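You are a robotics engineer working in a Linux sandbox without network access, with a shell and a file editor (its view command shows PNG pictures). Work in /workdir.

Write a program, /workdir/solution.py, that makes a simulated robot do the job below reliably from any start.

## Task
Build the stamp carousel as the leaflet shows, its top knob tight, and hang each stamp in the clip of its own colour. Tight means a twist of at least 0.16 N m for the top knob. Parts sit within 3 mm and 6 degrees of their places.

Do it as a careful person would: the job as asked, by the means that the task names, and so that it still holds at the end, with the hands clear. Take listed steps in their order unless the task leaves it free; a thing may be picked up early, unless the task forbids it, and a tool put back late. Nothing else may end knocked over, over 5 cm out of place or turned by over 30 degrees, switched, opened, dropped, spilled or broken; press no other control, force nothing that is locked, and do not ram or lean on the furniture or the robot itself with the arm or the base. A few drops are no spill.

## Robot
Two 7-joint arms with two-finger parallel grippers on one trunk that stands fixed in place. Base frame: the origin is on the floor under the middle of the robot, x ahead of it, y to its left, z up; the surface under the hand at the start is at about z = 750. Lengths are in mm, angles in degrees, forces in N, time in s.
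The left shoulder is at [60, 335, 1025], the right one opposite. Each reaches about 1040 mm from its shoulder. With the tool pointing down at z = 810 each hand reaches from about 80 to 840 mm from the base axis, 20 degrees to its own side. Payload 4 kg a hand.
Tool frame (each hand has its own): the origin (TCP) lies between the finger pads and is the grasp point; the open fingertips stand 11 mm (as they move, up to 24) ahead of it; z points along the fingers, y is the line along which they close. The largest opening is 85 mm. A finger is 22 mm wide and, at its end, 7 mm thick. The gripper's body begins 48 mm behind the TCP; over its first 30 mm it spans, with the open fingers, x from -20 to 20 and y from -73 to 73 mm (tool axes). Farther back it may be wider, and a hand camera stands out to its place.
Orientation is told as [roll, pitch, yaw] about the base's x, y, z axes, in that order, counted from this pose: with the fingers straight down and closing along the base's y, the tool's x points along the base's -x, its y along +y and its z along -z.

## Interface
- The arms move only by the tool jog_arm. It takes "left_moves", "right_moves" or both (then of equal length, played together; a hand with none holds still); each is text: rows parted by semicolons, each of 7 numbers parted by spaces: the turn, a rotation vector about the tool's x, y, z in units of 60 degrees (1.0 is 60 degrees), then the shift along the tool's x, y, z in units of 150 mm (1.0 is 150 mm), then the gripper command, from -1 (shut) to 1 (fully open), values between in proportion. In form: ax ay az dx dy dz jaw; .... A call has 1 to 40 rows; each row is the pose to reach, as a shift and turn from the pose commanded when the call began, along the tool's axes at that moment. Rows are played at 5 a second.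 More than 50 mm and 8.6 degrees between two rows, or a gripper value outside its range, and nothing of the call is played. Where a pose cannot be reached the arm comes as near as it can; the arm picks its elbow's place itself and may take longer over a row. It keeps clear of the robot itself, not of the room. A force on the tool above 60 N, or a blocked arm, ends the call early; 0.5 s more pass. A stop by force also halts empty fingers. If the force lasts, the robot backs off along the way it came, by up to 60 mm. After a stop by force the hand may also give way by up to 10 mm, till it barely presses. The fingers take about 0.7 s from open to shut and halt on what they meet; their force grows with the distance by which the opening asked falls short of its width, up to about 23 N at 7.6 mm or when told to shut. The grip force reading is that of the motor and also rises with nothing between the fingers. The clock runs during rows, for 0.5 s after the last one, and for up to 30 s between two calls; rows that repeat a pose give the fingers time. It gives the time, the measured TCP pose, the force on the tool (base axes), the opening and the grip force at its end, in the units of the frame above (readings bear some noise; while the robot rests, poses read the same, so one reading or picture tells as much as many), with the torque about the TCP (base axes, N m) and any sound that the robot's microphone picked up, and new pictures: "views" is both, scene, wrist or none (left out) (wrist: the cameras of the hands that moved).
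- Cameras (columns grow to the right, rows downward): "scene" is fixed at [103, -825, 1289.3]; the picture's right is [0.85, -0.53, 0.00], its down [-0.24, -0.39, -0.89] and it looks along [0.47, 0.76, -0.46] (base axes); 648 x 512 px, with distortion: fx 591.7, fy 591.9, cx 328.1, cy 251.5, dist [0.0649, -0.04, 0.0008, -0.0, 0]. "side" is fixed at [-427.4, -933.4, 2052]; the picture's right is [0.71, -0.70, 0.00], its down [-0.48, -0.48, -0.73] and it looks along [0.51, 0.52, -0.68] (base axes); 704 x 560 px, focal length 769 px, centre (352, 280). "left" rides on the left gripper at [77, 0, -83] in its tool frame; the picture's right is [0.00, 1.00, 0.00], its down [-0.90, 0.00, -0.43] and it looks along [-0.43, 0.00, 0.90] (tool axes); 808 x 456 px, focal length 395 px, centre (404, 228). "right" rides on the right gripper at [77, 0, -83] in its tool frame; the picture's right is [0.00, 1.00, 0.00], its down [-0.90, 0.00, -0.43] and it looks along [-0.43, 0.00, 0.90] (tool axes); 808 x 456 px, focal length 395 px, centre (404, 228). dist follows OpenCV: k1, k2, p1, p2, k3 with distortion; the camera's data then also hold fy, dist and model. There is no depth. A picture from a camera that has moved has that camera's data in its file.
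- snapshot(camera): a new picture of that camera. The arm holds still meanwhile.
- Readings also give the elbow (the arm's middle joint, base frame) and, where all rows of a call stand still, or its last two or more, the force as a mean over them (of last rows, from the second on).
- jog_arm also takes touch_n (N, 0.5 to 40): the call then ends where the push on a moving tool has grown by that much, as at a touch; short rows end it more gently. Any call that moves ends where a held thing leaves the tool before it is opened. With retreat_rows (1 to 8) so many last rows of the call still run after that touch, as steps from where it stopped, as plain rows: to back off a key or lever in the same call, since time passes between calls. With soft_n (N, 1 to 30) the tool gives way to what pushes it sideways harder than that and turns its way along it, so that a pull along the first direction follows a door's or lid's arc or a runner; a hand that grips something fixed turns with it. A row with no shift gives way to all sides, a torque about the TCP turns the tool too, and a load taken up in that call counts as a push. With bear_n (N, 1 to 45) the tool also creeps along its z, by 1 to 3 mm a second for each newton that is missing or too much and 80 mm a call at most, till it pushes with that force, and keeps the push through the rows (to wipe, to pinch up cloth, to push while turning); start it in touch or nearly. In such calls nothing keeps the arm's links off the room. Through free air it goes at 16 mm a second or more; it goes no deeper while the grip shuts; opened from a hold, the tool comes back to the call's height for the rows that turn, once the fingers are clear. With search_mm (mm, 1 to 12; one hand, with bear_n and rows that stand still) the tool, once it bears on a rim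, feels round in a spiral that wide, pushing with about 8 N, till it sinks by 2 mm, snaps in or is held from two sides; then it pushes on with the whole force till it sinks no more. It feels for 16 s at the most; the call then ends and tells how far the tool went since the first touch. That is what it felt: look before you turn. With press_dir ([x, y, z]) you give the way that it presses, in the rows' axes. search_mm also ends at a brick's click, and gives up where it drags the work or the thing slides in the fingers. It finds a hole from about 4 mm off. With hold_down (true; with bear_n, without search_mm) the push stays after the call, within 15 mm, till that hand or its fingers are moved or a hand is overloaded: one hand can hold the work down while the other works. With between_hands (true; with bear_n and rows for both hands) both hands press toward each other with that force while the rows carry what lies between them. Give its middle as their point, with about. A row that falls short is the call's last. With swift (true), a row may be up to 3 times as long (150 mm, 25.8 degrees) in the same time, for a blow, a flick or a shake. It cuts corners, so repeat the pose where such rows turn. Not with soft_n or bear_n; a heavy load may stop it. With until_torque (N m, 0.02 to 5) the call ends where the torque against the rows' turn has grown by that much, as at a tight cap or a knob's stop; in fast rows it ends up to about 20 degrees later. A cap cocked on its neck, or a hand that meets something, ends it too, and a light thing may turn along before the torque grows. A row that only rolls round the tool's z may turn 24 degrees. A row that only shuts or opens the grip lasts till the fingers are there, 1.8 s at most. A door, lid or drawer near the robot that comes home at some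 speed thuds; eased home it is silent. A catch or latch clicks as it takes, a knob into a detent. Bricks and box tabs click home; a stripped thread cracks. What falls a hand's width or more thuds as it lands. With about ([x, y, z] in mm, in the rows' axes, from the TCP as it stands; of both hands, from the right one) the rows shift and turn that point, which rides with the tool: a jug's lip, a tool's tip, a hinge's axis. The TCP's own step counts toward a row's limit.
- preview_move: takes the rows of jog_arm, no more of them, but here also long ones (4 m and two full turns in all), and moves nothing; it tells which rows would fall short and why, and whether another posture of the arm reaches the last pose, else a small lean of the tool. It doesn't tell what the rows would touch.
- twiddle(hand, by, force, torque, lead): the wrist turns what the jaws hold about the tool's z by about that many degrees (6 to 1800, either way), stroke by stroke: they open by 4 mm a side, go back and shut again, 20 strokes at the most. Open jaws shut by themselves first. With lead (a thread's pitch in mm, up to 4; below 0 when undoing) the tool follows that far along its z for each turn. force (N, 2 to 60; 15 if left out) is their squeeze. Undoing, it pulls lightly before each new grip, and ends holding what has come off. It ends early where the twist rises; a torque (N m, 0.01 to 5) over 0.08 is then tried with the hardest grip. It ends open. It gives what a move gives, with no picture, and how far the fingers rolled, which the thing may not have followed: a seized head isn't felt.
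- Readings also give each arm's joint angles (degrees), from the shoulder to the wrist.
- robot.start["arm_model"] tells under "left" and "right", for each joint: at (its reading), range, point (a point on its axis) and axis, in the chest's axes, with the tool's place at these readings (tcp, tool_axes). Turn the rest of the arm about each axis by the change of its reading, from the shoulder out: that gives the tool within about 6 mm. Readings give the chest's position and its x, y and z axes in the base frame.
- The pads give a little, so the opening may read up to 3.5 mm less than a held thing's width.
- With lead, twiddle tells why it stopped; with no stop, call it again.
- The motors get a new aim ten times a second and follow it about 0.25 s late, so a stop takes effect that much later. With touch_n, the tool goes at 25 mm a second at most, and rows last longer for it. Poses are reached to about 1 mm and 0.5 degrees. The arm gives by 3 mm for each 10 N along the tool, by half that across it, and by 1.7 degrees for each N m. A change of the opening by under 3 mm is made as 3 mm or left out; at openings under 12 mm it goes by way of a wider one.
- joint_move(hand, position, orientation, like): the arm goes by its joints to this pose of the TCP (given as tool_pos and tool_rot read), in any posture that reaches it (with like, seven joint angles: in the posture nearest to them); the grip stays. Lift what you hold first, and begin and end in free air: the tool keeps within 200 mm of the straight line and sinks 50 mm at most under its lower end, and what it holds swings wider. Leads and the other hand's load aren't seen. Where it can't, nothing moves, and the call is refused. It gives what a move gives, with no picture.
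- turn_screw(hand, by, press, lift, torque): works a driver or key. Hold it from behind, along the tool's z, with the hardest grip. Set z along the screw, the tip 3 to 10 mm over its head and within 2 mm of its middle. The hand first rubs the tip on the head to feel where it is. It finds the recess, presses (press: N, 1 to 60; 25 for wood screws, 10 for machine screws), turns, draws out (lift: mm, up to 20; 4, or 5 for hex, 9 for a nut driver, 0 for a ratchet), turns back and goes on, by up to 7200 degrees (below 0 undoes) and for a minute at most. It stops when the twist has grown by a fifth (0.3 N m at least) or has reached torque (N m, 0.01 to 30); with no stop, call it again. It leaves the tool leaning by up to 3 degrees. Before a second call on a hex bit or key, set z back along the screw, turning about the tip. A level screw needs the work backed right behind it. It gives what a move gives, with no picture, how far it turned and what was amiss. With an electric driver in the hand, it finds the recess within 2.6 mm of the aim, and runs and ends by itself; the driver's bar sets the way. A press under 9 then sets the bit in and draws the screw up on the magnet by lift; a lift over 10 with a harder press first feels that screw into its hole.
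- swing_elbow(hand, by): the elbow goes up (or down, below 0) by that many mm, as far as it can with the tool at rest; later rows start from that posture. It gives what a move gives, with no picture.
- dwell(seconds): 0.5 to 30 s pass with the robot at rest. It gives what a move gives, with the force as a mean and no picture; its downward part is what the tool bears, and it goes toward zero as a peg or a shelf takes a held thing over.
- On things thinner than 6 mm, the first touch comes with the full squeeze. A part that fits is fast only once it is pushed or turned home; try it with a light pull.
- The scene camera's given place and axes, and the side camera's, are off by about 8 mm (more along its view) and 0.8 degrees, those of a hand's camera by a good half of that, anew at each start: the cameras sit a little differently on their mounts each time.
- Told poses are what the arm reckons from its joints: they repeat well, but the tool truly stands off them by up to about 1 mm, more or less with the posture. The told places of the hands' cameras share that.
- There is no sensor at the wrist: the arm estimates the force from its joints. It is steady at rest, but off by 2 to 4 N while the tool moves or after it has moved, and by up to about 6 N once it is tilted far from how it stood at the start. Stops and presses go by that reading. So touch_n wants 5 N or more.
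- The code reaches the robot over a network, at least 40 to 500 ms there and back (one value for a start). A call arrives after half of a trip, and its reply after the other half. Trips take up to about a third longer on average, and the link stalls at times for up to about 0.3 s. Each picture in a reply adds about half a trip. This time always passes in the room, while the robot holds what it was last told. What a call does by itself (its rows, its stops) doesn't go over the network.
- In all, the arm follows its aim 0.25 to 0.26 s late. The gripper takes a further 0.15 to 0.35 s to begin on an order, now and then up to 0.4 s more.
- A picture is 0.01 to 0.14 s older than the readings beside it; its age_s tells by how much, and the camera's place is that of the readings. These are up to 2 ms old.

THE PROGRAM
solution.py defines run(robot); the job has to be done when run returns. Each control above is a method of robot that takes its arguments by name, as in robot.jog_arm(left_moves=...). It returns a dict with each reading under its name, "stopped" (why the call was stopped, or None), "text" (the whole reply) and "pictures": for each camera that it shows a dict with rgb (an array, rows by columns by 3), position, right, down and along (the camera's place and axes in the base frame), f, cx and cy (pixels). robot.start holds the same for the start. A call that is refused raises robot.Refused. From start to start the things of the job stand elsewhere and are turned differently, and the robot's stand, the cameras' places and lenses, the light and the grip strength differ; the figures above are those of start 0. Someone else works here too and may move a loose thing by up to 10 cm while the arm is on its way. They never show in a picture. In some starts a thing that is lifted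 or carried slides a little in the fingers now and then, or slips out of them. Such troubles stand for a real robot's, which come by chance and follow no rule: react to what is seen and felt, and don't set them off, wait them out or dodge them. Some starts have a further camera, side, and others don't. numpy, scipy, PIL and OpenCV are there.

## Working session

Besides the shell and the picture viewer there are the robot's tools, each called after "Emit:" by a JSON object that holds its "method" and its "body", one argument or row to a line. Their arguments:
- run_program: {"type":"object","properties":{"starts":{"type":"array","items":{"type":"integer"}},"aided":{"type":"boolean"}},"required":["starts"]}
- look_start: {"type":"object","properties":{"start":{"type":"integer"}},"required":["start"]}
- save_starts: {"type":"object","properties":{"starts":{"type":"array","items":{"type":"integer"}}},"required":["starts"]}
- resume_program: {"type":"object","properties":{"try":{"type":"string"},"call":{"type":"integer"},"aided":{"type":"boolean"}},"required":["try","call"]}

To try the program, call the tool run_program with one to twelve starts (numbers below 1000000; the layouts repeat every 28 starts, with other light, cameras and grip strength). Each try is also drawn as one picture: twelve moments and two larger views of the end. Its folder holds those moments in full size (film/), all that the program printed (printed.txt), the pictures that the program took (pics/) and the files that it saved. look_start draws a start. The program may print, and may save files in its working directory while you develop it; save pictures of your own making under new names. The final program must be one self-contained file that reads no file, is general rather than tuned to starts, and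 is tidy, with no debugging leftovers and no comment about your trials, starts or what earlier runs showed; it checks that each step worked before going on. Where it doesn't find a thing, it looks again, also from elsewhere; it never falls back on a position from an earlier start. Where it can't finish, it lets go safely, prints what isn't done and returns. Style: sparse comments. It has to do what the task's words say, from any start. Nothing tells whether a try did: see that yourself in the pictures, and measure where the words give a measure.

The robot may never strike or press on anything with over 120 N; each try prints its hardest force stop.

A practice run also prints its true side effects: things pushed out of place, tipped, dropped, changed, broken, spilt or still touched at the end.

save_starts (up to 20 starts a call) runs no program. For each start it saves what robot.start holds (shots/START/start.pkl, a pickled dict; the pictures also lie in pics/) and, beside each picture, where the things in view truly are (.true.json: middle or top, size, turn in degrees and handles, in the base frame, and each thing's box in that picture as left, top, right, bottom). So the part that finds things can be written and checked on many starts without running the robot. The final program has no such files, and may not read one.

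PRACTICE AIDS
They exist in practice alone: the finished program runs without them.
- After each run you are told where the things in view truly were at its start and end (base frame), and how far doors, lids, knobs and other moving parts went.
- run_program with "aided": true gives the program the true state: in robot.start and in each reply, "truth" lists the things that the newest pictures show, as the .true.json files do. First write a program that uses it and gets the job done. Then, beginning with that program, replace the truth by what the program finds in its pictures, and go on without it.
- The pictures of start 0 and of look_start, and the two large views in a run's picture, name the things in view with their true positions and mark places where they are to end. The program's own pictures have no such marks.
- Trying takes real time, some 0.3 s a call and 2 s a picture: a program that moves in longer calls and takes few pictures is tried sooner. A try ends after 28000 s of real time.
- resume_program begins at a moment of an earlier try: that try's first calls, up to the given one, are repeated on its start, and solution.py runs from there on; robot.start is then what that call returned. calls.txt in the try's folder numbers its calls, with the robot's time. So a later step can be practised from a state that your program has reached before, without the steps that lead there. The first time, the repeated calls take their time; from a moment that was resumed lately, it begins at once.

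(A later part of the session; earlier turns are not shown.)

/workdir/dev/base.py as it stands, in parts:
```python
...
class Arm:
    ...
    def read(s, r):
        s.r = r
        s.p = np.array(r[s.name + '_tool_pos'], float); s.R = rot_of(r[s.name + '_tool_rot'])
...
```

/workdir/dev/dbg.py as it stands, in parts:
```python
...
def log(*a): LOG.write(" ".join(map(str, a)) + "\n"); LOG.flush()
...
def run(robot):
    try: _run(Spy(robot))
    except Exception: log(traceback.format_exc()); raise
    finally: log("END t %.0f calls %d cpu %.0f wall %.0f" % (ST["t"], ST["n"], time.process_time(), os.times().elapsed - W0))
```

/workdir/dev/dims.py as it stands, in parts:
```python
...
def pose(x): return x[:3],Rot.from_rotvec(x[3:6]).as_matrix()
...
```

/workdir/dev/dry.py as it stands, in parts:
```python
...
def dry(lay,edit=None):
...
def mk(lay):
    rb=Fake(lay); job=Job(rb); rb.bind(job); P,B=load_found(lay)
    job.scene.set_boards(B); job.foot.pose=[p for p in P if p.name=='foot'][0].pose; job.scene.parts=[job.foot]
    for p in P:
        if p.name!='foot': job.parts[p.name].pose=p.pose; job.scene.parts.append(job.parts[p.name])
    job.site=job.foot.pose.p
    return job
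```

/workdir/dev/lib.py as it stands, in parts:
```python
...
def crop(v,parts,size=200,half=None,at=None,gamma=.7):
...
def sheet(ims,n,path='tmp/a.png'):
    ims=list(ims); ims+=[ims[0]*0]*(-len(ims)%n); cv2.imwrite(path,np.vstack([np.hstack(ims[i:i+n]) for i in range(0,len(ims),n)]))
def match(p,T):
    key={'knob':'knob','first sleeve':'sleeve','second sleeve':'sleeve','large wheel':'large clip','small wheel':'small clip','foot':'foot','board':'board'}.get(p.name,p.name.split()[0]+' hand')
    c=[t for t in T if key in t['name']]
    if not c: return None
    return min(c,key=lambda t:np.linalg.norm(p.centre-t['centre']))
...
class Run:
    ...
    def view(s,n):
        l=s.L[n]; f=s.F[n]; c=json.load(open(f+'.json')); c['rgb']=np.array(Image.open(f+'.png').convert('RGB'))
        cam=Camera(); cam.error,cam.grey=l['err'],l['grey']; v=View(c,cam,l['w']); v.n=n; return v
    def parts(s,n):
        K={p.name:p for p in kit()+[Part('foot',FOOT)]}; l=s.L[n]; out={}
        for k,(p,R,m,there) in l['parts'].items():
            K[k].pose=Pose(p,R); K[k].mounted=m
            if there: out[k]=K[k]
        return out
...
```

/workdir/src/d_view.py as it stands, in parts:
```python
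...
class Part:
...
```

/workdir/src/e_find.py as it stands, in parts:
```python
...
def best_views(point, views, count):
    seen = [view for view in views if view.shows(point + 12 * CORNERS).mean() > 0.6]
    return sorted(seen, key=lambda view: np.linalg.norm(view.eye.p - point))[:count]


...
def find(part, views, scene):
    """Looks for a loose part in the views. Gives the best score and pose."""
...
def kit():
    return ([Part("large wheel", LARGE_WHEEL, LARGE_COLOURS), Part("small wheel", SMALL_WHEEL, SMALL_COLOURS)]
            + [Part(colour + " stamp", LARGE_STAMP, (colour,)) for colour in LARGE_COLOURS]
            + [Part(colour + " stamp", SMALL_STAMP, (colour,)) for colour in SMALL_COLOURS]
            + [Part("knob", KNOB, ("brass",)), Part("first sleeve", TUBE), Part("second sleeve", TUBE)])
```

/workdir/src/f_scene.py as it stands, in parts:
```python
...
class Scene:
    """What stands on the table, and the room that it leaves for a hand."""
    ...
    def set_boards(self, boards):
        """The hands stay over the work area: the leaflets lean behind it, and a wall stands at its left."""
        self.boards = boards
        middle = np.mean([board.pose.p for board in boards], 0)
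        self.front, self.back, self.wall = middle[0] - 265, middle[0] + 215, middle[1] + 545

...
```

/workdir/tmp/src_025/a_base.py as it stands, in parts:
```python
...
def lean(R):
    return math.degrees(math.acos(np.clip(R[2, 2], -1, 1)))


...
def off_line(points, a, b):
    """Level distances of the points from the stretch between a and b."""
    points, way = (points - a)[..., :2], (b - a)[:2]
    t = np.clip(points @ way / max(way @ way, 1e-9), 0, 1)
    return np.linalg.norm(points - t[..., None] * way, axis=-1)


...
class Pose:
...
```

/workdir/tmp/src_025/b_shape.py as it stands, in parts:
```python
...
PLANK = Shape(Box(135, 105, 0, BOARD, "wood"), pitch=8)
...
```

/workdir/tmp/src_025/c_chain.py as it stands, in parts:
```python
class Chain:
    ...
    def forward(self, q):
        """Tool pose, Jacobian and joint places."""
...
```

```bash
cd /workdir && sed -n 1064,1100p runs/026_start15/log.txt | cut -c1-220; cat > tmp/v.py <<'E'
exec(open('dev/lib.py').read())
R=Run('026_start15')
n=max(R.L); l=R.L[n]; print(n,l['arm'],l['w'])
print(open(R.d+'/calls.txt').read()[-1500:])
E
python tmp/v.py; cat dev/dry.py | head -60
```

```text
    found second sleeve [666.2 -47.6 758.9] lean 90 yaw -175 0.88 label 0.00 [(1144, [666.0, -49.0, 758.0], 90)]
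== make_room cpu 458 wall 4258
== pick second sleeve left lean 90 tilt -58 cam -7  [666.2 -47.6 758.9]
#1146 3922 r join [ 288.7 -335.3 1080. ] miss [-0.1 -0.   0.3] 0.3 F[ 1 -2  1] w85.1 
#1147 3927 l join [621.6 -42.  867. ] miss [ 0.4 -0.7 -0.4] 0.4 F[1 1 1] w84.7 
#1149 3929 l jog_ [621.6 -42.  816.7] miss [ 0.4 -0.  -0.7] 0.3 F[2 0 1] w29.6 
#1150 3930 l jog_ [621.6 -42.  816.7] miss [ 0.4 -0.2 -0.4] 0.2 F[2 0 1] w29.6 
#1152 3932 l jog_ [632.6 -40.4 799.7] miss [0.2 0.  0.4] 0.2 F[2 1 1] w29.6 
#1153 3934 l jog_ to10 [645.4 -42.1 778.2] miss [ 0.3 -0.6  0. ] 0.2 F[2 0 2] w29.6 
#1154 3936 l jog_ [645.4 -42.1 778.2] miss [-0.1 -0.6  0.3] 0.2 F[1 1 3] w16.7 
    moved [-0.2  2.6 -1.1  0.1  0.9 -0.3]
#1155 3937 l jog_ [645.4 -42.1 790.2] miss [-0.2  0.3 -0.6] 0.1 F[ 2  0 -1] w16.7 
#1156 3938 l jog_ [645.4 -42.1 848.2] miss [0.5 0.5 0.3] 0.1 F[2 0 1] w16.7 
    hold second sleeve True 0.80 [-0.3  0.1  1.7] [-0.9 -0.7 -0.2] label 0.00
== put_down cpu 459 wall 4281
#1158 3940 l jog_ [645.4 -42.1 986.3] miss [-0.4  0.6 -0.9] 0.1 F[2 0 0] w16.7 
#1159 3945 l join [507.3 147.2 890.1] miss [ 0.2 -0.6 -0. ] 0.2 F[2 0 0] w16.7 
#1160 3946 l jog_ [507.3 147.2 841.1] miss [0.3 0.3 0.2] 0.2 F[2 2 2] w16.7 
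    hold second sleeve True 0.79 [-0.1 -0.1  0.2] [0.4 0.6 0.4] label 0.00
#1162 3948 l jog_ [507.4 147.5 813.9] miss [0.8 0.4 0.8] 0.1 F[1 0 1] w16.7 
#1163 3950 l jog_ to6 [507.4 147.5 804.9] miss [ 0.  -0.1 -0. ] 0.2 F[2 1 2] w16.7 
#1164 3951 l jog_ [507.4 147.5 804.9] miss [ 0.  -0.1  0.3] 0.2 F[2 1 2] w27.0 
#1165 3953 l jog_ [538.6 169.5 828.8] miss [-0.2 -0.2 -0.1] 0.2 F[1 0 2] w27.0 
== pick second sleeve left lean 0 tilt 0 cam -113  [490.3 134.8 782.4]
!! pick: the left hand found no way there
== pick second sleeve left lean 0 tilt 0 cam 7  [490.3 134.8 782.4]
!! pick: the left hand found no way there
== pick second sleeve left lean 0 tilt 0 cam 52  [490.3 134.8 782.4]
!! pick: the left hand found no way there
== pick second sleeve left lean 0 tilt 0 cam -83  [490.3 134.8 782.4]
!! pick: the left hand found no way there
== finish cpu 469 wall 4314
#1167 3964 l jog_ [538.6 169.5 888.8] miss [-0.5  0.4 -0.9] 0.3 F[1 0 1] w27.0 
END t 3964 calls 1167 cpu 469 wall 4323
1166 left 27.0
8.5 s joint_move
1105 3768.9 s snapshot
1106 3780.5 s joint_move
1107 3780.8 s snapshot
1108 3786.2 s joint_move
1109 3786.6 s snapshot
1110 3793.2 s joint_move
1111 3793.5 s snapshot
1112 3801.0 s joint_move
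1113 3805.6 s joint_move
1114 3806.0 s snapshot
1115 3813.5 s joint_move
1116 3813.8 s snapshot
1117 3819.2 s joint_move
1118 3819.5 s snapshot
1119 3825.9 s joint_move
1120 3826.2 s snapshot
1121 3841.2 s joint_move
1122 3841.6 s snapshot
1123 3843.7 s joint_move
1124 3844.1 s snapshot
1125 3850.6 s joint_move
1126 3850.9 s snapshot
1127 3853.1 s joint_move
1128 3853.5 s snapshot
1129 3859.4 s joint_move
1130 3859.8 s snapshot
1131 3865.2 s joint_move
1132 3865.6 s snapshot
1133 3877.2 s joint_move
1134 3886.6 s joint_move
1135 3886.9 s snapshot
1136 3892.3 s joint_move
1137 3892.7 s snapshot
1138 3898.7 s joint_move
1139 3899.1 s snapshot
1140 3901.5 s joint_move
1141 3901.8 s snapshot
1142 3907.9 s joint_move
1143 3908.2 s snapshot
1144 3913.5 s joint_move
1145 3913.8 s snapshot
1146 3921.9 s joint_move
1147 3926.7 s joint_move
1148 3927.1 s snapshot
1149 3929.1 s jog_arm
1150 3930.3 s jog_arm
1151 3930.6 s snapshot
1152 3932.0 s jog_arm
1153 3933.8 s jog_arm
1154 3935.5 s jog_arm
1155 3936.8 s jog_arm
1156 3938.0 s jog_arm
1157 3938.4 s snapshot
1158 3940.5 s jog_arm
1159 3945.1 s joint_move
1160 3946.4 s jog_arm
1161 3946.7 s snapshot
1162 3948.0 s jog_arm
1163 3949.5 s jog_arm
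1164 3951.1 s jog_arm
1165 3952.6 s jog_arm
1166 3953.0 s snapshot
1167 3964.5 s jog_arm

import sys
exec(open('/workdir/dev/lib.py').read())
class Fake:
    class Refused(Exception): pass
    def __init__(s, lay):
        s.start=pickle.load(open(f'shots/{lay}/start.pkl','rb')); s.arms={}; s.n=0; s.low=99
    def bind(s, job):
        s.job=job
        for a in job.arms: s.arms[a.name]=dict(arm=a,q=a.joints.copy(),pose=a.tool,w=85.)
    def reply(s,**k):
        r=dict(stopped=None,text='',time=s.n,**k); s.n+=1
        for n,a in s.arms.items():
            r[n+'_joint angles']=a['q']; r[n+'_grip_width']=a['w']; r[n+'_ft_force']=np.zeros(3)
            r[n+'_tool_pos']=a['pose'].p-a['arm'].offsets[0]; r[n+'_tool_rot']=Rotation.from_matrix(a['pose'].R@DOWN).as_euler('xyz',degrees=True)
        return r
    def jog_arm(s,left_moves=None,right_moves=None,**k):
        a=s.arms['left' if left_moves else 'right']; P=a['pose']
        for row in (left_moves or right_moves).split(';'):
            x=np.array(row.split(),float); g=P@Pose(x[3:6]*150,turn(x[:3]*60)); q=a['arm'].chain.follow(a['q'],g)
            if q is None or a['arm'].chain.margin(q)<0: print('   FALLS SHORT',g.p,a['q']); break
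            a['q'],a['pose']=q,g; a['w']=42.5*(x[6]+1) if x[6]>-0.99 else s.gw
        return s.reply()
    def joint_move(s,hand,position,orientation,like):
        a=s.arms[hand]; a['q']=np.array(like); a['pose']=Pose(position+a['arm'].offsets[0],Rotation.from_euler('xyz',orientation,degrees=True).as_matrix()@DOWN); return s.reply()
    def twiddle(s,hand,**k):
        s.arms[hand]['w']=44; r=s.reply(**{'fingers rolled':10}); r['stopped']='torque asked'; return r
def dry(lay,edit=None):
    rb=Fake(lay); job=Job(rb); rb.bind(job); P,B=load_found(lay); T0=time.time()
    job.scene.set_boards(B); job.foot.pose=[p for p in P if p.name=='foot'][0].pose; job.scene.parts=[job.foot]
    for p in P:
        if p.name!='foot': job.parts[p.name].pose=p.pose; job.scene.parts.append(job.parts[p.name])
    if edit: edit(job)
    _pick=job.pick; out=[]
    def pick(part,route,grip):
        rb.gw=grip.width; out.append('%s%s/%s%s t%.0f c%.0f'%('' if grip.firm else 'DRAG ',part.name[:4]+part.name.split()[-1][0],route.arm.name[0],'' if lean(part.pose.R)<5 else ' L%.0f'%lean(part.pose.R),grip.tilt(),route.cost)); return _pick(part,route,grip)
    job.pick=pick
    def hold(arm,view): arm.held.pose=arm.tool@arm.grip.pose; return True
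    job.check_hold=hold; job.check_carousel=lambda v:True; job.doubted=lambda v,p:[]; job.find_carousel=lambda:[]
    def seated(part,views): part.mounted=True; return True
    job.seen_seated=seated
    def hunt():
        for p in job.missing(): print('   hunt',p.name); job.scene.parts.append(p)
    job.hunt=hunt
    f0=job.foot.pose.p
    try: job.prepare(); job.build()
    except Trouble as t: print('  TROUBLE',t)
    job.finish(); print(lay,'%.0fs'%(time.time()-T0),'calls',rb.n,f0[:2].round(),job.foot.pose.p[:2].round(),job.undone(),'|',', '.join(out),flush=True)
Arm.look=lambda s:None
def fit(*a,**k): pass
def agreement(*a,**k): return 1
if __name__=='__main__':
    for l in sys.argv[1:]: dry(int(l))
def mk(lay):
    rb=Fake(lay); job=Job(rb); rb.bind(job); P,B=load_found(lay)
    job.scene.set_boards(B); job.foot.pose=[p for p in P if p.name=='foot'][0].pose; job.scene.parts=[job.foot]
    for p in P:
        if p.name!='foot': job.parts[p.name].pose=p.pose; job.scene.parts.append(job.parts[p.name])
    job.site=job.foot.pose.p
    return job
```

```bash
cd /workdir && cat > tmp/v.py <<'E'
exec(open('dev/dry.py').read().split("if __name__")[0]); exec('def mk'+open('dev/dry.py').read().split("def mk")[1])
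job=mk(0)
seen={}
for f in sorted(glob.glob('runs/026*/log.txt')):
    L=open(f).read().split('\n')
    for i,l in enumerate(L):
        if l.startswith('REFUSED'):
            a,b=[np.array(x.split(),float) for x in re.findall(r'\[(.*?)\]',l)]
            ctx=[x for x in L[:i] if x.startswith('==')][-1]; hand=[x for x in L[:i] if x.startswith('#')][-1].split()[2]
            seen.setdefault((f,ctx,tuple(b.round())),[]).append((a,b,hand))
for (f,ctx,b),v in seen.items():
    hand='left' if 'left' in ctx else 'right' if 'right' in ctx else v[-1][2]
    arm=job.arms[0 if hand[0]=='l' else 1]
    out=[]
    for a,b,h in v:
        T=np.array([arm.chain.forward(q)[0].p for q in np.linspace(a,b,40)])
        out.append((round(off_line(T,T[0],T[-1]).max()),round(min(T[0,2],T[-1,2])-T[:,2].min())))
    t,_,J=arm.chain.forward(b)
    print(f[5:16],ctx[:60],hand,len(v),b,'\n     tool',t.p,'z',t.R[:,2],'x',t.R[:,0],'elbow',J[3],'wrist',J[5],sorted(set(out))[:4])
print(arm.chain.low,arm.chain.high)
E
python tmp/v.py; cat src/b_shape.py | sed -n '/def fingertip/,$p'
```

```text
026_start14 == pick large wheel left lean 0 tilt 0 cam -35  [597.5 233.1 left 2 [  37.3   46.     0.7  126.9  -55.2 -103.6    5.8] 
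     tool [ 609.61  224.87 1100.67] z [0.89 0.32 0.31] x [-0.29 -0.1   0.95] elbow [ 303.85  151.04 1316.91] wrist [ 332.85  124.65 1005.  ] [(177, 27), (188, 40)]
026_start14 == pick large wheel left lean 0 tilt 0 cam -35  [597.5 233.1 left 25 [ 37.4  36.9   0.8 126.7 -53.7 -98.1  13.6] 
     tool [ 609.57  224.86 1154.81] z [0.89 0.32 0.31] x [-0.29 -0.11  0.95] elbow [ 263.81  180.99 1361.11] wrist [ 332.66  124.6  1059.6 ] [(147, 46), (148, 46), (150, 45), (150, 46)]
026_start14 == pick small wheel right lean 0 tilt 0 cam 111  [ 642.8 -41 right 4 [-78.   91.5 -63.2 107.  -68.4  43.8 168.9] 
     tool [ 609.7  -404.63  987.48] z [0.73 0.61 0.31] x [-0.24 -0.2   0.95] elbow [ 138.61 -743.22 1019.31] wrist [ 384.13 -593.78  891.91] [(86, 29)]
026_start16 == pick large wheel left lean 0 tilt 0 cam -72  [621.1 345.9 left 44 [ 35.7  67.9  -0.1 134.2  96.2 112.  156.9] 
     tool [504.73 360.29 987.11] z [0.73 0.61 0.31] x [-0.24 -0.2   0.95] elbow [ 379.5   107.08 1182.99] wrist [279.46 170.64 891.82] [(163, 40), (164, 41), (165, 40), (166, 39)]
026_start16 == put_down cpu 43 wall 442 l 1 [ 32.   20.2  -4.3 125.3  64.8  35.   63.5] 
     tool [478.29 219.03 905.22] z [ 0.51  0.25 -0.83] x [-0.75 -0.36 -0.56] elbow [ 185.48  258.02 1419.74] wrist [ 321.84  142.55 1161.08] [(23, 24)]
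026_start16 == put_down cpu 43 wall 442 l 1 [ 29.4  14.8  -7.3 121.7  54.9  40.   75.9] 
     tool [478.18 218.74 948.61] z [ 0.51  0.25 -0.83] x [-0.75 -0.36 -0.56] elbow [ 155.42  282.55 1431.7 ] wrist [ 321.51  142.58 1204.43] [(28, 5)]
026_start16 == put_down cpu 72 wall 784 l 2 [ -7.5  39.1   1.5 100.7 -46.8  68.3 140.4] 
     tool [479.08 182.91 893.26] z [-0.14 -0.7  -0.7 ] x [-0.15 -0.69  0.71] elbow [ 322.31  370.18 1351.11] wrist [ 523.4   398.24 1111.1 ] [(10, 0), (14, 0)]
026_start16 == put_down cpu 72 wall 784 l 1 [ -7.1  34.7   2.   98.7 -45.3  72.9 135.7] 
     tool [478.85 182.33 936.82] z [-0.14 -0.7  -0.7 ] x [-0.16 -0.69  0.71] elbow [ 297.    365.17 1370.49] wrist [ 523.21  397.71 1154.62] [(17, 0)]
026_start16 == pick small wheel right lean 0 tilt 0 cam -71  [ 591.1 -22 right 1 [ -48.3   50.   -26.   139.7 -108.1   91.5 -167.3] 
     tool [ 519.75 -270.41 1101.1 ] z [0.73 0.61 0.31] x [-0.24 -0.2   0.95] elbow [ 268.55 -573.15 1297.27] wrist [ 294.16 -459.42 1005.29] [(185, 39)]
026_start16 == pick small wheel right lean 0 tilt 0 cam -71  [ 591.1 -22 right 24 [ -45.5   71.5  -19.8  134.4  -99.8   94.  -152.1] 
     tool [ 519.75 -270.32  987.38] z [0.73 0.61 0.31] x [-0.24 -0.2   0.95] elbow [ 334.9  -617.96 1160.22] wrist [ 293.8  -459.12  892.04] [(155, 26), (156, 25), (156, 26), (156, 27)]
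026_start18 == pick large wheel left lean 0 tilt 0 cam 32  [554.3 327.7  left 65 [ 44.7  65.7  -0.  127.7  90.8 108.7 165.9] 
     tool [505.03 300.63 987.63] z [0.73 0.61 0.31] x [-0.24 -0.2   0.95] elbow [ 336.14   64.29 1197.83] wrist [279.82 111.05 892.1 ] [(159, 40), (160, 40), (161, 39), (162, 38)]
026_start18 == put_down cpu 78 wall 916 l 2 [  51.7   39.1   -1.7  100.1   47.1   67.8 -138.3] 
     tool [464.6  135.37 893.52] z [ 0.39  0.58 -0.71] x [0.4  0.59 0.7 ] elbow [ 228.39  125.4  1351.33] wrist [ 343.19  -45.25 1113.58] [(29, 0), (38, 0)]
026_start18 == put_down cpu 78 wall 916 l 2 [  51.3   34.8   -2.3   98.    45.5   72.4 -133.6] 
     tool [464.39 135.27 936.78] z [ 0.39  0.58 -0.71] x [0.4  0.59 0.7 ] elbow [ 214.    146.33 1370.34] wrist [ 343.09  -45.17 1157.04] [(34, 0), (44, 0)]
026_start18 == put_down cpu 78 wall 916 l 4 [ 27.5  25.3   0.   73.   -0.   81.7 -87.4] 
     tool [ 494.56  102.28 1050.27] z [ 0. -0. -1.] x [ 0.5   0.87 -0.  ] elbow [ 221.77  251.95 1405.09] wrist [ 494.62  102.52 1359.77] [(96, 0)]
026_start18 == put_down cpu 78 wall 916 l 4 [ 11.8  10.1   0.   94.5  -0.   75.4 -71.8] 
     tool [ 429.52  251.53 1050.25] z [ 0. -0. -1.] x [0.5  0.87 0.  ] elbow [ 133.12  320.38 1438.93] wrist [ 429.52  251.76 1359.75] [(81, 0)]
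026_start18 == put_down cpu 78 wall 916 l 4 [ 26.5  22.4   0.   77.5  -0.   80.1 -86.5] 
     tool [ 479.8   119.21 1050.21] z [ 0. -0. -1.] x [ 0.5   0.87 -0.  ] elbow [ 205.68  263.47 1413.7 ] wrist [ 479.86  119.45 1359.71] [(93, 0)]
026_start18 == put_down cpu 78 wall 916 l 4 [ 27.5  25.3   0.   73.   -0.   81.7 -27.4] 
     tool [ 494.59  102.31 1050.27] z [ 0. -0. -1.] x [ 1. -0.  0.] elbow [ 221.77  251.95 1405.09] wrist [ 494.62  102.52 1359.77] [(95, 0)]
026_start18 == put_down cpu 78 wall 916 l 2 [ 26.5  22.4   0.   77.5  -0.   80.1 -26.5] 
     tool [ 479.83  119.24 1050.21] z [ 0. -0. -1.] x [ 1. -0.  0.] elbow [ 205.68  263.47 1413.7 ] wrist [ 479.86  119.45 1359.71] [(93, 0)]
026_start18 == pick small wheel right lean 0 tilt 0 cam 96  [ 557.8 -359 right 24 [ -47.8   75.4  -20.2  140.5 -111.6  105.1 -138.9] 
     tool [ 534.79 -345.25  987.75] z [0.89 0.32 0.31] x [-0.29 -0.11  0.95] elbow [ 328.67 -634.92 1132.85] wrist [ 257.96 -445.38  892.19] [(172, 15), (172, 17), (172, 19), (174, 0)]
026_start18 == pick small wheel right lean 0 tilt 0 cam -153  [324.9  60 right 24 [   3.9   75.4  -20.5  140.4 -105.6   99.7 -140.1] 
     tool [324.7   45.1  987.95] z [0.16 0.94 0.31] x [-0.05 -0.3   0.95] elbow [ 465.88 -307.92 1132.88] wrist [ 273.59 -244.78  892.3 ] [(138, 29), (139, 25), (140, 24), (140, 28)]
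[-175. -126. -175.    2. -175. -117. -175.] [175. 126. 175. 145. 175. 117. 175.]
def fingertip(opening):
    """How far the fingertips stand ahead of the TCP."""
    return math.sqrt(57.5 ** 2 - (min(opening, 85) / 2 - 5.5) ** 2) - 33


def hand_boxes(opening):
    """Centres and half sizes of the boxes that hold the hand, in the tool frame."""
    y, tip = opening / 2, fingertip(opening)
    finger = [(-11, 11, y, y + 7.8, tip - 37.5, tip), (-7.5, 7.5, y + 4, y + 13, tip - 45, tip - 7),
              (-17.5, 17.5, y + 2, y + 28, tip - 58, tip - 36), (-17.5, 17.5, 12, max(y + 40, 68), -90, tip - 55)]
    body = [(-20, 20, -42, 42, -100, -48), (-38, 38, -38, 38, -170, -98), (-46, 46, -46, 46, -330, -140),
            (-54, -30, -25, 25, -118, -83), (62, 100, -15, 15, -114, -81), (30, 75, -15, 15, -125, -98),
            (35, 85, -47, 47, -168, -137)]
    boxes = np.array(finger + [(a, b, -d, -c, e, f) for a, b, c, d, e, f in finger] + body, float)
    return (boxes[:, ::2] + boxes[:, 1::2]) / 2, (boxes[:, 1::2] - boxes[:, ::2]) / 2
```

```bash
cd /workdir && for s in 16 18; do grep -n -B7 -A4 'REFUSED' runs/026_start$s/log.txt | awk '/== put_down/{p=1} /== pick/{p=0} p' | cut -c1-190 | head -48; done
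```

```text
235-== put_down cpu 43 wall 442
236-#157 355 l jog_ [309.6 209.8 867.9] miss [-0.4  0.3  0.3] 0.1 F[-1  1  0] w24.8 
237:REFUSED joint_move it found no way there; nothing moved [ 40.3  57.  -62.2 141.6  68.2  98.5 161.2] [ 32.   20.2  -4.3 125.3  64.8  35.   63.5]
238:REFUSED joint_move it found no way there; nothing moved [ 40.3  57.  -62.2 141.6  68.2  98.5 161.2] [ 29.4  14.8  -7.3 121.7  54.9  40.   75.9]
239-#158 357 l jog_ [309.6 209.8 910.9] miss [-0.2  0.9  0.2] 0.2 F[-1  1 -2] w24.8 
240-#159 367 l join [478.3 219.4 905.2] miss [-0.4 -0.5 -0.1] 0.1 F[-1  2  1] w24.8 
241-#160 368 l jog_ [478.3 219.4 856.2] miss [-0.3 -0.7 -0.4] 0.1 F[-1  2 -1] w24.8 
242-    hold green stamp True 0.68 [-0.3  0.1  0.4] [0.3 0.2 0.1] label 20.00
--
410-#305 656 l jog_ [547.1 147.3 776. ] miss [-0.3 -0.1 -0.3] 0.3 F[ 0  1 -1] w16.7 
411-    moved [ 0.3  1.1 -1.1  0.3 -0.2  0.3]
412-#306 658 l jog_ [547.1 147.3 788. ] miss [ 0.6 -0.2 -0.1] 0.3 F[ 0  1 -3] w16.7 
413-#307 659 l jog_ [547.1 147.3 846. ] miss [-0.4  0.1  0.2] 0.2 F[ 0  0 -1] w16.7 
414-    hold second sleeve True 0.76 [ 0.1 -0.   0.1] [-0.  -0.3 -0.6] label 0.00
415-== put_down cpu 72 wall 784
416-#309 660 l jog_ [547.1 147.3 869. ] miss [-0.2  0.5  0.6] 0.1 F[-1  1 -1] w16.7 
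417:REFUSED joint_move it found no way there; nothing moved [ -2.2  35.2  -0.2 117.2 -83.9  39.9 -40.3] [ -7.5  39.1   1.5 100.7 -46.8  68.3 140.4]
418:REFUSED joint_move it found no way there; nothing moved [ -2.2  35.2  -0.2 117.2 -83.9  39.9 -40.3] [ -7.1  34.7   2.   98.7 -45.3  72.9 135.7]
419-#310 662 l jog_ [547.1 147.3 912. ] miss [0.1 0.1 0.2] 0.1 F[ 0 -1 -1] w16.7 
420:REFUSED joint_move it found no way there; nothing moved [ -1.1  29.7   1.3 115.4 -75.9  42.  -51.3] [ -7.5  39.1   1.5 100.7 -46.8  68.3 140.4]
421-#311 675 l join [478.7 182.7 936.4] miss [-0.  -0.4  0.3] 0.4 F[-1  0 -1] w16.7 
422-#312 676 l jog_ [478.7 182.7 836.4] miss [-0.1 -0.5 -0.2] 0.3 F[-2 -1 -2] w16.7 
423-    hold second sleeve True 0.80 [ 0. -0.  0.] [-3.1  0.2  2.9] label 0.00
424-#314 678 l jog_ [477.4 182.9 809.4] miss [ 0.4  0.3 -0.2] 0.3 F[ 0  0 -1] w16.7 
--
461-#347 728 r jog_ to10 [ 591.1 -229.5  788.8] miss [0.3 0.  0.2] 0.4 F[1 0 2] w40.5 
462-#348 729 r jog_ [ 591.1 -229.5  788.8] miss [ 0.1 -0.1  0.1] 0.4 F[2 0 2] w26.7 
463-    moved [-0.  -0.  -0.2  0.  -0.   0. ]
464-#349 730 r jog_ [ 591.1 -229.5  800.8] miss [-0.   0.5 -0.2] 0.4 F[ 2  0 -1] w26.7 
465-#350 731 r jog_ [ 591.1 -229.5  858.8] miss [-0.2 -0.3  0.7] 0.4 F[1 1 0] w26.7 
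466-    hold small wheel True 0.75 [0.2 0.1 0. ] [ 0.2 -0.2  0.3] label 0.00
467-#352 733 r jog_ [ 591.1 -229.5  916.1] miss [-0.  -0.1  0.7] 0.4 F[ 1 -2  0] w26.7 
468:REFUSED joint_move it found no way there; nothing moved [ 11.6  37.4   1.5  77.5  -0.8  65.2 -80.6] [ -48.3   50.   -26.   139.7 -108.1   91.5 -167.3]
469-#353 736 r join [ 428.8 -251.2 1050. ] miss [0.1 0.  0.3] 0.2 F[0 0 0] w26.7 
470:REFUSED joint_move it found no way there; nothing moved [ 10.9  10.1  -1.1  94.5   0.   75.5 -72. ] [ -45.5   71.5  -19.8  134.4  -99.8   94.  -152.1]
471:REFUSED joint_move it found no way there; nothing moved [ 10.9  10.1  -1.1  94.5   0.   75.5 -72. ] [ -45.5   71.5  -19.8  134.4  -99.8   94.  -152.1]
472:REFUSED joint_move it found no way there; nothing moved [ 10.9  10.1  -1.1  94.5   0.   75.5 -72. ] [ -45.5   71.5  -19.8  134.4  -99.8   94.  -152.1]
473:REFUSED joint_move it found no way there; nothing moved [ 10.9  10.1  -1.1  94.5   0.   75.5 -72. ] [ -45.5   71.5  -19.8  134.4  -99.8   94.  -152.1]
474-#354 741 r join [ 428.8 -251.2 1050. ] miss [-0.   0.1 -0.2] 0.3 F[1 1 1] w26.7 
475:REFUSED joint_move it found no way there; nothing moved [  13.4    9.9    1.6   94.9   -0.2   75.1 -131.6] [ -45.5   71.5  -19.8  134.4  -99.8   94.  -152.1]
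476:REFUSED joint_move it found no way there; nothing moved [  13.4    9.9    1.6   94.9   -0.2   75.1 -131.6] [ -45.5   71.5  -19.8  134.4  -99.8   94.  -152.1]
477:REFUSED joint_move it found no way there; nothing moved [  13.4    9.9    1.6   94.9   -0.2   75.1 -131.6] [ -45.5   71.5  -19.8  134.4  -99.8   94.  -152.1]
478:REFUSED joint_move it found no way there; nothing moved [  13.4    9.9    1.6   94.9   -0.2   75.1 -131.6] [ -45.5   71.5  -19.8  134.4  -99.8   94.  -152.1]
479-#355 749 r join [ 428.8 -251.2 1050. ] miss [-0.2  0.3 -0.1] 0.3 F[ 1 -1  2] w26.7 
480:REFUSED joint_move it found no way there; nothing moved [  9.4  10.   -3.   94.7   0.4  75.2 -12.6] [ -45.5   71.5  -19.8  134.4  -99.8   94.  -152.1]
481:REFUSED joint_move it found no way there; nothing moved [  9.4  10.   -3.   94.7   0.4  75.2 -12.6] [ -45.5   71.5  -19.8  134.4  -99.8   94.  -152.1]
482:REFUSED joint_move it found no way there; nothing moved [  9.4  10.   -3.   94.7   0.4  75.2 -12.6] [ -45.5   71.5  -19.8  134.4  -99.8   94.  -152.1]
483:REFUSED joint_move it found no way there; nothing moved [  9.4  10.   -3.   94.7   0.4  75.2 -12.6] [ -45.5   71.5  -19.8  134.4  -99.8   94.  -152.1]
469-== put_down cpu 78 wall 916
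470-#346 761 l jog_ [494.9 102.6 869.1] miss [-0.4  0.8  0.2] 0.2 F[-2  0 -2] w16.4 
471:REFUSED joint_move it found no way there; nothing moved [ 51.7  31.5   3.6 127.5 101.4  34.4  29.2] [  51.7   39.1   -1.7  100.1   47.1   67.8 -138.3]
472:REFUSED joint_move it found no way there; nothing moved [ 51.7  31.5   3.6 127.5 101.4  34.4  29.2] [  51.3   34.8   -2.3   98.    45.5   72.4 -133.6]
473-#347 762 l jog_ [494.9 102.6 912.1] miss [-0.4  0.1  0.2] 0.3 F[-2 -2 -2] w16.4 
474:REFUSED joint_move it found no way there; nothing moved [ 52.   24.9   3.8 125.5  89.   33.8  44.5] [  51.7   39.1   -1.7  100.1   47.1   67.8 -138.3]
475:REFUSED joint_move it found no way there; nothing moved [ 52.   24.9   3.8 125.5  89.   33.8  44.5] [  51.3   34.8   -2.3   98.    45.5   72.4 -133.6]
476:REFUSED joint_move it found no way there; nothing moved [ 52.   24.9   3.8 125.5  89.   33.8  44.5] [ 27.5  25.3   0.   73.   -0.   81.7 -87.4]
477:REFUSED joint_move it found no way there; nothing moved [ 52.   24.9   3.8 125.5  89.   33.8  44.5] [ 27.5  25.3   0.   73.   -0.   81.7 -87.4]
478:REFUSED joint_move it found no way there; nothing moved [ 52.   24.9   3.8 125.5  89.   33.8  44.5] [ 27.5  25.3   0.   73.   -0.   81.7 -87.4]
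479:REFUSED joint_move it found no way there; nothing moved [ 52.   24.9   3.8 125.5  89.   33.8  44.5] [ 27.5  25.3   0.   73.   -0.   81.7 -87.4]
480:REFUSED joint_move it found no way there; nothing moved [ 52.   24.9   3.8 125.5  89.   33.8  44.5] [ 11.8  10.1   0.   94.5  -0.   75.4 -71.8]
481:REFUSED joint_move it found no way there; nothing moved [ 52.   24.9   3.8 125.5  89.   33.8  44.5] [ 11.8  10.1   0.   94.5  -0.   75.4 -71.8]
482:REFUSED joint_move it found no way there; nothing moved [ 52.   24.9   3.8 125.5  89.   33.8  44.5] [ 11.8  10.1   0.   94.5  -0.   75.4 -71.8]
483:REFUSED joint_move it found no way there; nothing moved [ 52.   24.9   3.8 125.5  89.   33.8  44.5] [ 11.8  10.1   0.   94.5  -0.   75.4 -71.8]
484:REFUSED joint_move it found no way there; nothing moved [ 52.   24.9   3.8 125.5  89.   33.8  44.5] [ 26.5  22.4   0.   77.5  -0.   80.1 -86.5]
485:REFUSED joint_move it found no way there; nothing moved [ 52.   24.9   3.8 125.5  89.   33.8  44.5] [ 26.5  22.4   0.   77.5  -0.   80.1 -86.5]
486:REFUSED joint_move it found no way there; nothing moved [ 52.   24.9   3.8 125.5  89.   33.8  44.5] [ 26.5  22.4   0.   77.5  -0.   80.1 -86.5]
487:REFUSED joint_move it found no way there; nothing moved [ 52.   24.9   3.8 125.5  89.   33.8  44.5] [ 26.5  22.4   0.   77.5  -0.   80.1 -86.5]
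488:REFUSED joint_move it found no way there; nothing moved [ 52.   24.9   3.8 125.5  89.   33.8  44.5] [ 27.5  25.3   0.   73.   -0.   81.7 -27.4]
489:REFUSED joint_move it found no way there; nothing moved [ 52.   24.9   3.8 125.5  89.   33.8  44.5] [ 27.5  25.3   0.   73.   -0.   81.7 -27.4]
490:REFUSED joint_move it found no way there; nothing moved [ 52.   24.9   3.8 125.5  89.   33.8  44.5] [ 27.5  25.3   0.   73.   -0.   81.7 -27.4]
491:REFUSED joint_move it found no way there; nothing moved [ 52.   24.9   3.8 125.5  89.   33.8  44.5] [ 27.5  25.3   0.   73.   -0.   81.7 -27.4]
492:REFUSED joint_move it found no way there; nothing moved [ 52.   24.9   3.8 125.5  89.   33.8  44.5] [ 26.5  22.4   0.   77.5  -0.   80.1 -26.5]
493:REFUSED joint_move it found no way there; nothing moved [ 52.   24.9   3.8 125.5  89.   33.8  44.5] [ 26.5  22.4   0.   77.5  -0.   80.1 -26.5]
494-#348 775 l join [ 480.   118.9 1050. ] miss [ 0.   0.7 -0.2] 0.3 F[-1  0  0] w16.4 
495-#349 781 l join [465.  135.3 893.6] miss [-0.  -0.2 -0.6] 0.3 F[-3 -2 -1] w16.4 
496-#350 782 l jog_ [465.  135.3 844.6] miss [-0.2 -0.1 -0.3] 0.3 F[-1 -1  0] w16.4 
497-    hold second sleeve True 0.69 [0.1 0.  0.1] [-3.   0.1  2.9] label 0.00
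--
538-#389 848 r jog_ [ 557.7 -359.5  788.9] miss [ 0.1 -0.  -0.1] 0.2 F[0 0 1] w28.0 
539-    moved [-0.2 -0.1 -0.3 -0.1 -0.1 -0. ]
540-#390 850 r jog_ [ 557.7 -359.5  800.9] miss [ 0.2 -0.2  0.4] 0.2 F[ 1  0 -1] w28.0 
541-#391 851 r jog_ [ 557.7 -359.5  858.9] miss [-0.1 -0.  -0.1] 0.3 F[ 0 -1  0] w28.0 
542-    hold small wheel True 0.74 [ 0.   0.  -0.1] [-0.2 -0.5  0. ] label 0.00
543-#393 852 r jog_ [ 557.7 -359.5  873.3] miss [ 0.3 -0.4  0.5] 0.2 F[ 1 -1 -1] w28.0 
544-#394 859 r join [ 427.2 -250.9 1050. ] miss [0.  0.4 0.3] 0.2 F[ 2 -2  0] w28.0 
545:REFUSED joint_move it found no way there; nothing moved [ 13.7   9.6   2.1  95.1  -0.4  75.2 -11.5] [ -47.8   75.4  -20.2  140.5 -111.6  105.1 -138.9]
546:REFUSED joint_move it found no way there; nothing moved [ 13.7   9.6   2.1  95.1  -0.4  75.2 -11.5] [ -47.8   75.4  -20.2  140.5 -111.6  105.1 -138.9]
547:REFUSED joint_move it found no way there; nothing moved [ 13.7   9.6   2.1  95.1  -0.4  75.2 -11.5] [ -47.8   75.4  -20.2  140.5 -111.6  105.1 -138.9]
548:REFUSED joint_move it found no way there; nothing moved [ 13.7   9.6   2.1  95.1  -0.4  75.2 -11.5] [ -47.8   75.4  -20.2  140.5 -111.6  105.1 -138.9]
549-#395 863 r join [ 427.2 -250.9 1050. ] miss [-0.3  0.2 -0.1] 0.1 F[ 0 -2  0] w28.0 
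550:REFUSED joint_move it found no way there; nothing moved [11.2  9.6 -1.1 95.2  0.2 75.  47.7] [ -47.8   75.4  -20.2  140.5 -111.6  105.1 -138.9]
551:REFUSED joint_move it found no way there; nothing moved [11.2  9.6 -1.1 95.2  0.2 75.  47.7] [ -47.8   75.4  -20.2  140.5 -111.6  105.1 -138.9]
552:REFUSED joint_move it found no way there; nothing moved [11.2  9.6 -1.1 95.2  0.2 75.  47.7] [ -47.8   75.4  -20.2  140.5 -111.6  105.1 -138.9]
553:REFUSED joint_move it found no way there; nothing moved [11.2  9.6 -1.1 95.2  0.2 75.  47.7] [ -47.8   75.4  -20.2  140.5 -111.6  105.1 -138.9]
554-#396 868 r join [ 427.2 -250.9 1050. ] miss [-0.3 -0.2 -0.2] 0.2 F[ 1 -2  0] w28.0 
555:REFUSED joint_move it found no way there; nothing moved [  8.5   9.8  -4.1  95.1   0.6  75.1 107.3] [ -47.8   75.4  -20.2  140.5 -111.6  105.1 -138.9]
```

```bash
cd /workdir && cat > dev/t_hunt.py <<'E'
# python dev/t_hunt.py run[,run] [show]  -> repeats every search of the logged hunts and compares with the logged truth
exec(open('/workdir/dev/lib.py').read())
def scene_at(R,n,name):
    P=R.parts(n); P.pop(name,None); S=Scene(); S.set_boards([Part('board',PLANK,(),Pose(*b)) for b in R.L[n]['boards']]); S.parts=list(P.values()); return S
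def cases(d):
    R=Run(d); last=0; start=None; out=[]; n=0
    for l in open(R.d+'/log.txt'):
        if l.startswith('#'): n=int(l[1:].split()[0]); start=n if start is None else start
        if l.startswith('=='): start=None; group=None
        m=re.match(r'    found (.*?) (NOT|\[).*\[\((\d+), \[([^\]]*)\], (\w+)\)\]',l)
        if l.startswith('    foot'): group=[k for k in R.L if start is not None and start<=k<=n+2]; start=None
        if m and group: out.append((m[1],group,np.array(eval(m[4])),m[2]!='NOT'))
    return R,out
if __name__=='__main__':
    ims=[]
    for d in sys.argv[1].split(','):
        R,C=cases(d); done={}
        for name,ns,truth,was in C:
            key=(name,tuple(truth)); done[key]=done.get(key,0)+1
            if done[key]>(3 if 'all' not in sys.argv else 99) or len(sys.argv)>2 and sys.argv[2] not in name+'all': continue
            V=[R.view(n) for n in ns]; S=scene_at(R,ns[-1],name); p={k.name:k for k in kit()}[name]; t=time.time(); sc,p.pose=find(p,V,S)
            off=np.linalg.norm(p.centre-truth) if p.pose else 999; vis=len(best_views(truth,V,9))
            print(d,ns[0],len(ns),name,truth,'vis',vis,'%.2f'%sc,'OK' if off<6 else 'wrong',p.pose and (p.centre,'lean %.0f'%lean(p.pose.R)),'%.1fs'%(time.time()-t),flush=True)
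            if p.pose and (off>6 and sc>0.5): ims+=([crop(v,[p]+S.parts,220) for v in best_views(p.centre,V,3)]+[np.zeros((220,220,3),np.uint8)]*3)[:3]
    if ims: sheet(ims,6)
E
export OMP_NUM_THREADS=1 OPENBLAS_NUM_THREADS=1; python dev/t_hunt.py 026_start18 knob all & python dev/t_hunt.py 026_start15 sleeve all > tmp/o15.txt; wait; cat tmp/o15.txt
```

```text
Traceback (most recent call last):
  File "/workdir/dev/t_hunt.py", line 17, in <module>
    R,C=cases(d); done={}
        ~~~~~^^^
  File "/workdir/dev/t_hunt.py", line 12, in cases
    if m and group: out.append((m[1],group,np.array(eval(m[4])),m[2]!='NOT'))
             ^^^^^
UnboundLocalError: cannot access local variable 'group' where it is not associated with a value
Traceback (most recent call last):
  File "/workdir/dev/t_hunt.py", line 17, in <module>
    R,C=cases(d); done={}
        ~~~~~^^^
  File "/workdir/dev/t_hunt.py", line 12, in cases
    if m and group: out.append((m[1],group,np.array(eval(m[4])),m[2]!='NOT'))
             ^^^^^
UnboundLocalError: cannot access local variable 'group' where it is not associated with a value
```

```bash
cd /workdir && sed -i 's/last=0; start=None; out=\[\]; n=0/group=None; start=None; out=[]; n=0/' dev/t_hunt.py; export OMP_NUM_THREADS=1 OPENBLAS_NUM_THREADS=1; python dev/t_hunt.py 026_start15 sleeve all > tmp/o15.txt; cat tmp/o15.txt; cp tmp/a.png tmp/b.png;  python dev/t_hunt.py 026_start18 knob all; python -c "
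import cv2,numpy as np
a,b=cv2.imread('tmp/a.png'),cv2.imread('tmp/b.png'); cv2.imwrite('tmp/a.png',np.vstack([a,b]))"
```

```text
026_start15 1004 3 second sleeve [ 489. -237.  784.] vis 0 0.52 wrong (array([505.28, 229.6 , 766.76]), 'lean 90') 4.7s
026_start15 1012 3 second sleeve [ 489. -237.  784.] vis 3 0.96 OK (array([ 489.22, -236.1 ,  783.65]), 'lean 0') 0.3s
026_start15 1061 3 second sleeve [666. -49. 758.] vis 2 0.53 wrong (array([504.95, 229.31, 768.06]), 'lean 90') 3.2s
026_start15 1069 3 second sleeve [666. -49. 758.] vis 2 0.30 wrong (array([ 195.36, -128.01,  758.91]), 'lean 90') 2.9s
026_start15 1076 6 second sleeve [666. -49. 758.] vis 2 0.46 wrong (array([179.11, 288.21, 769.21]), 'lean 90') 3.2s
026_start15 1089 6 second sleeve [666. -49. 758.] vis 1 0.47 wrong (array([520.65,   5.78, 766.64]), 'lean 74') 3.9s
026_start15 1107 3 second sleeve [666. -49. 758.] vis 2 0.62 wrong (array([180.07, 164.42, 766.37]), 'lean 83') 1.9s
026_start15 1116 3 second sleeve [666. -49. 758.] vis 0 0.43 wrong (array([495.07, -64.24, 767.36]), 'lean 90') 3.3s
026_start15 1122 6 second sleeve [666. -49. 758.] vis 0 0.37 wrong (array([491.46, -71.73, 764.35]), 'lean 100') 6.4s
026_start15 1135 6 second sleeve [666. -49. 758.] vis 2 0.92 OK (array([666.24, -47.63, 758.94]), 'lean 90') 1.1s
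026_start18 467 3 knob [ 693. -235.  763.] vis 0 0.53 wrong (array([ 683.09, -222.66,  774.19]), 'lean 144') 2.6s
026_start18 488 3 knob [ 693. -235.  763.] vis 2 0.51 wrong (array([ 679.57, -220.74,  772.64]), 'lean 34') 2.5s
026_start18 496 6 knob [ 693. -235.  763.] vis 0 0.70 wrong (array([493.25, -77.83, 776.99]), 'lean 0') 1.1s
026_start18 509 3 knob [ 693. -235.  763.] vis 0 0.75 wrong (array([390.56,  15.  , 766.02]), 'lean 47') 2.1s
026_start18 516 6 knob [ 693. -235.  763.] vis 0 0.21 wrong (array([374.08, -94.53, 763.88]), 'lean 70') 5.1s
026_start18 529 6 knob [ 693. -235.  763.] vis 3 0.67 wrong (array([507.53,  72.96, 764.96]), 'lean 61') 2.0s
026_start18 545 3 knob [ 693. -235.  763.] vis 0 0.00 wrong None 1.6s
026_start18 551 6 knob [ 693. -235.  763.] vis 0 0.24 wrong (array([374.46, -90.94, 765.05]), 'lean 59') 3.8s
026_start18 564 6 knob [ 693. -235.  763.] vis 3 0.51 wrong (array([ 684.42, -237.03,  766.4 ]), 'lean 15') 4.9s
026_start18 589 3 knob [ 693. -235.  763.] vis 1 0.53 wrong (array([ 679.14, -222.64,  774.47]), 'lean 79') 2.6s
026_start18 595 6 knob [ 693. -235.  763.] vis 0 0.09 wrong (array([464.24, -63.55, 777.63]), 'lean 0') 2.4s
026_start18 608 6 knob [ 693. -235.  763.] vis 3 0.51 wrong (array([ 686.92, -238.16,  764.49]), 'lean 0') 4.0s
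026_start18 627 3 knob [ 693. -235.  763.] vis 1 0.60 wrong (array([ 678.67, -222.24,  775.34]), 'lean 85') 3.7s
```

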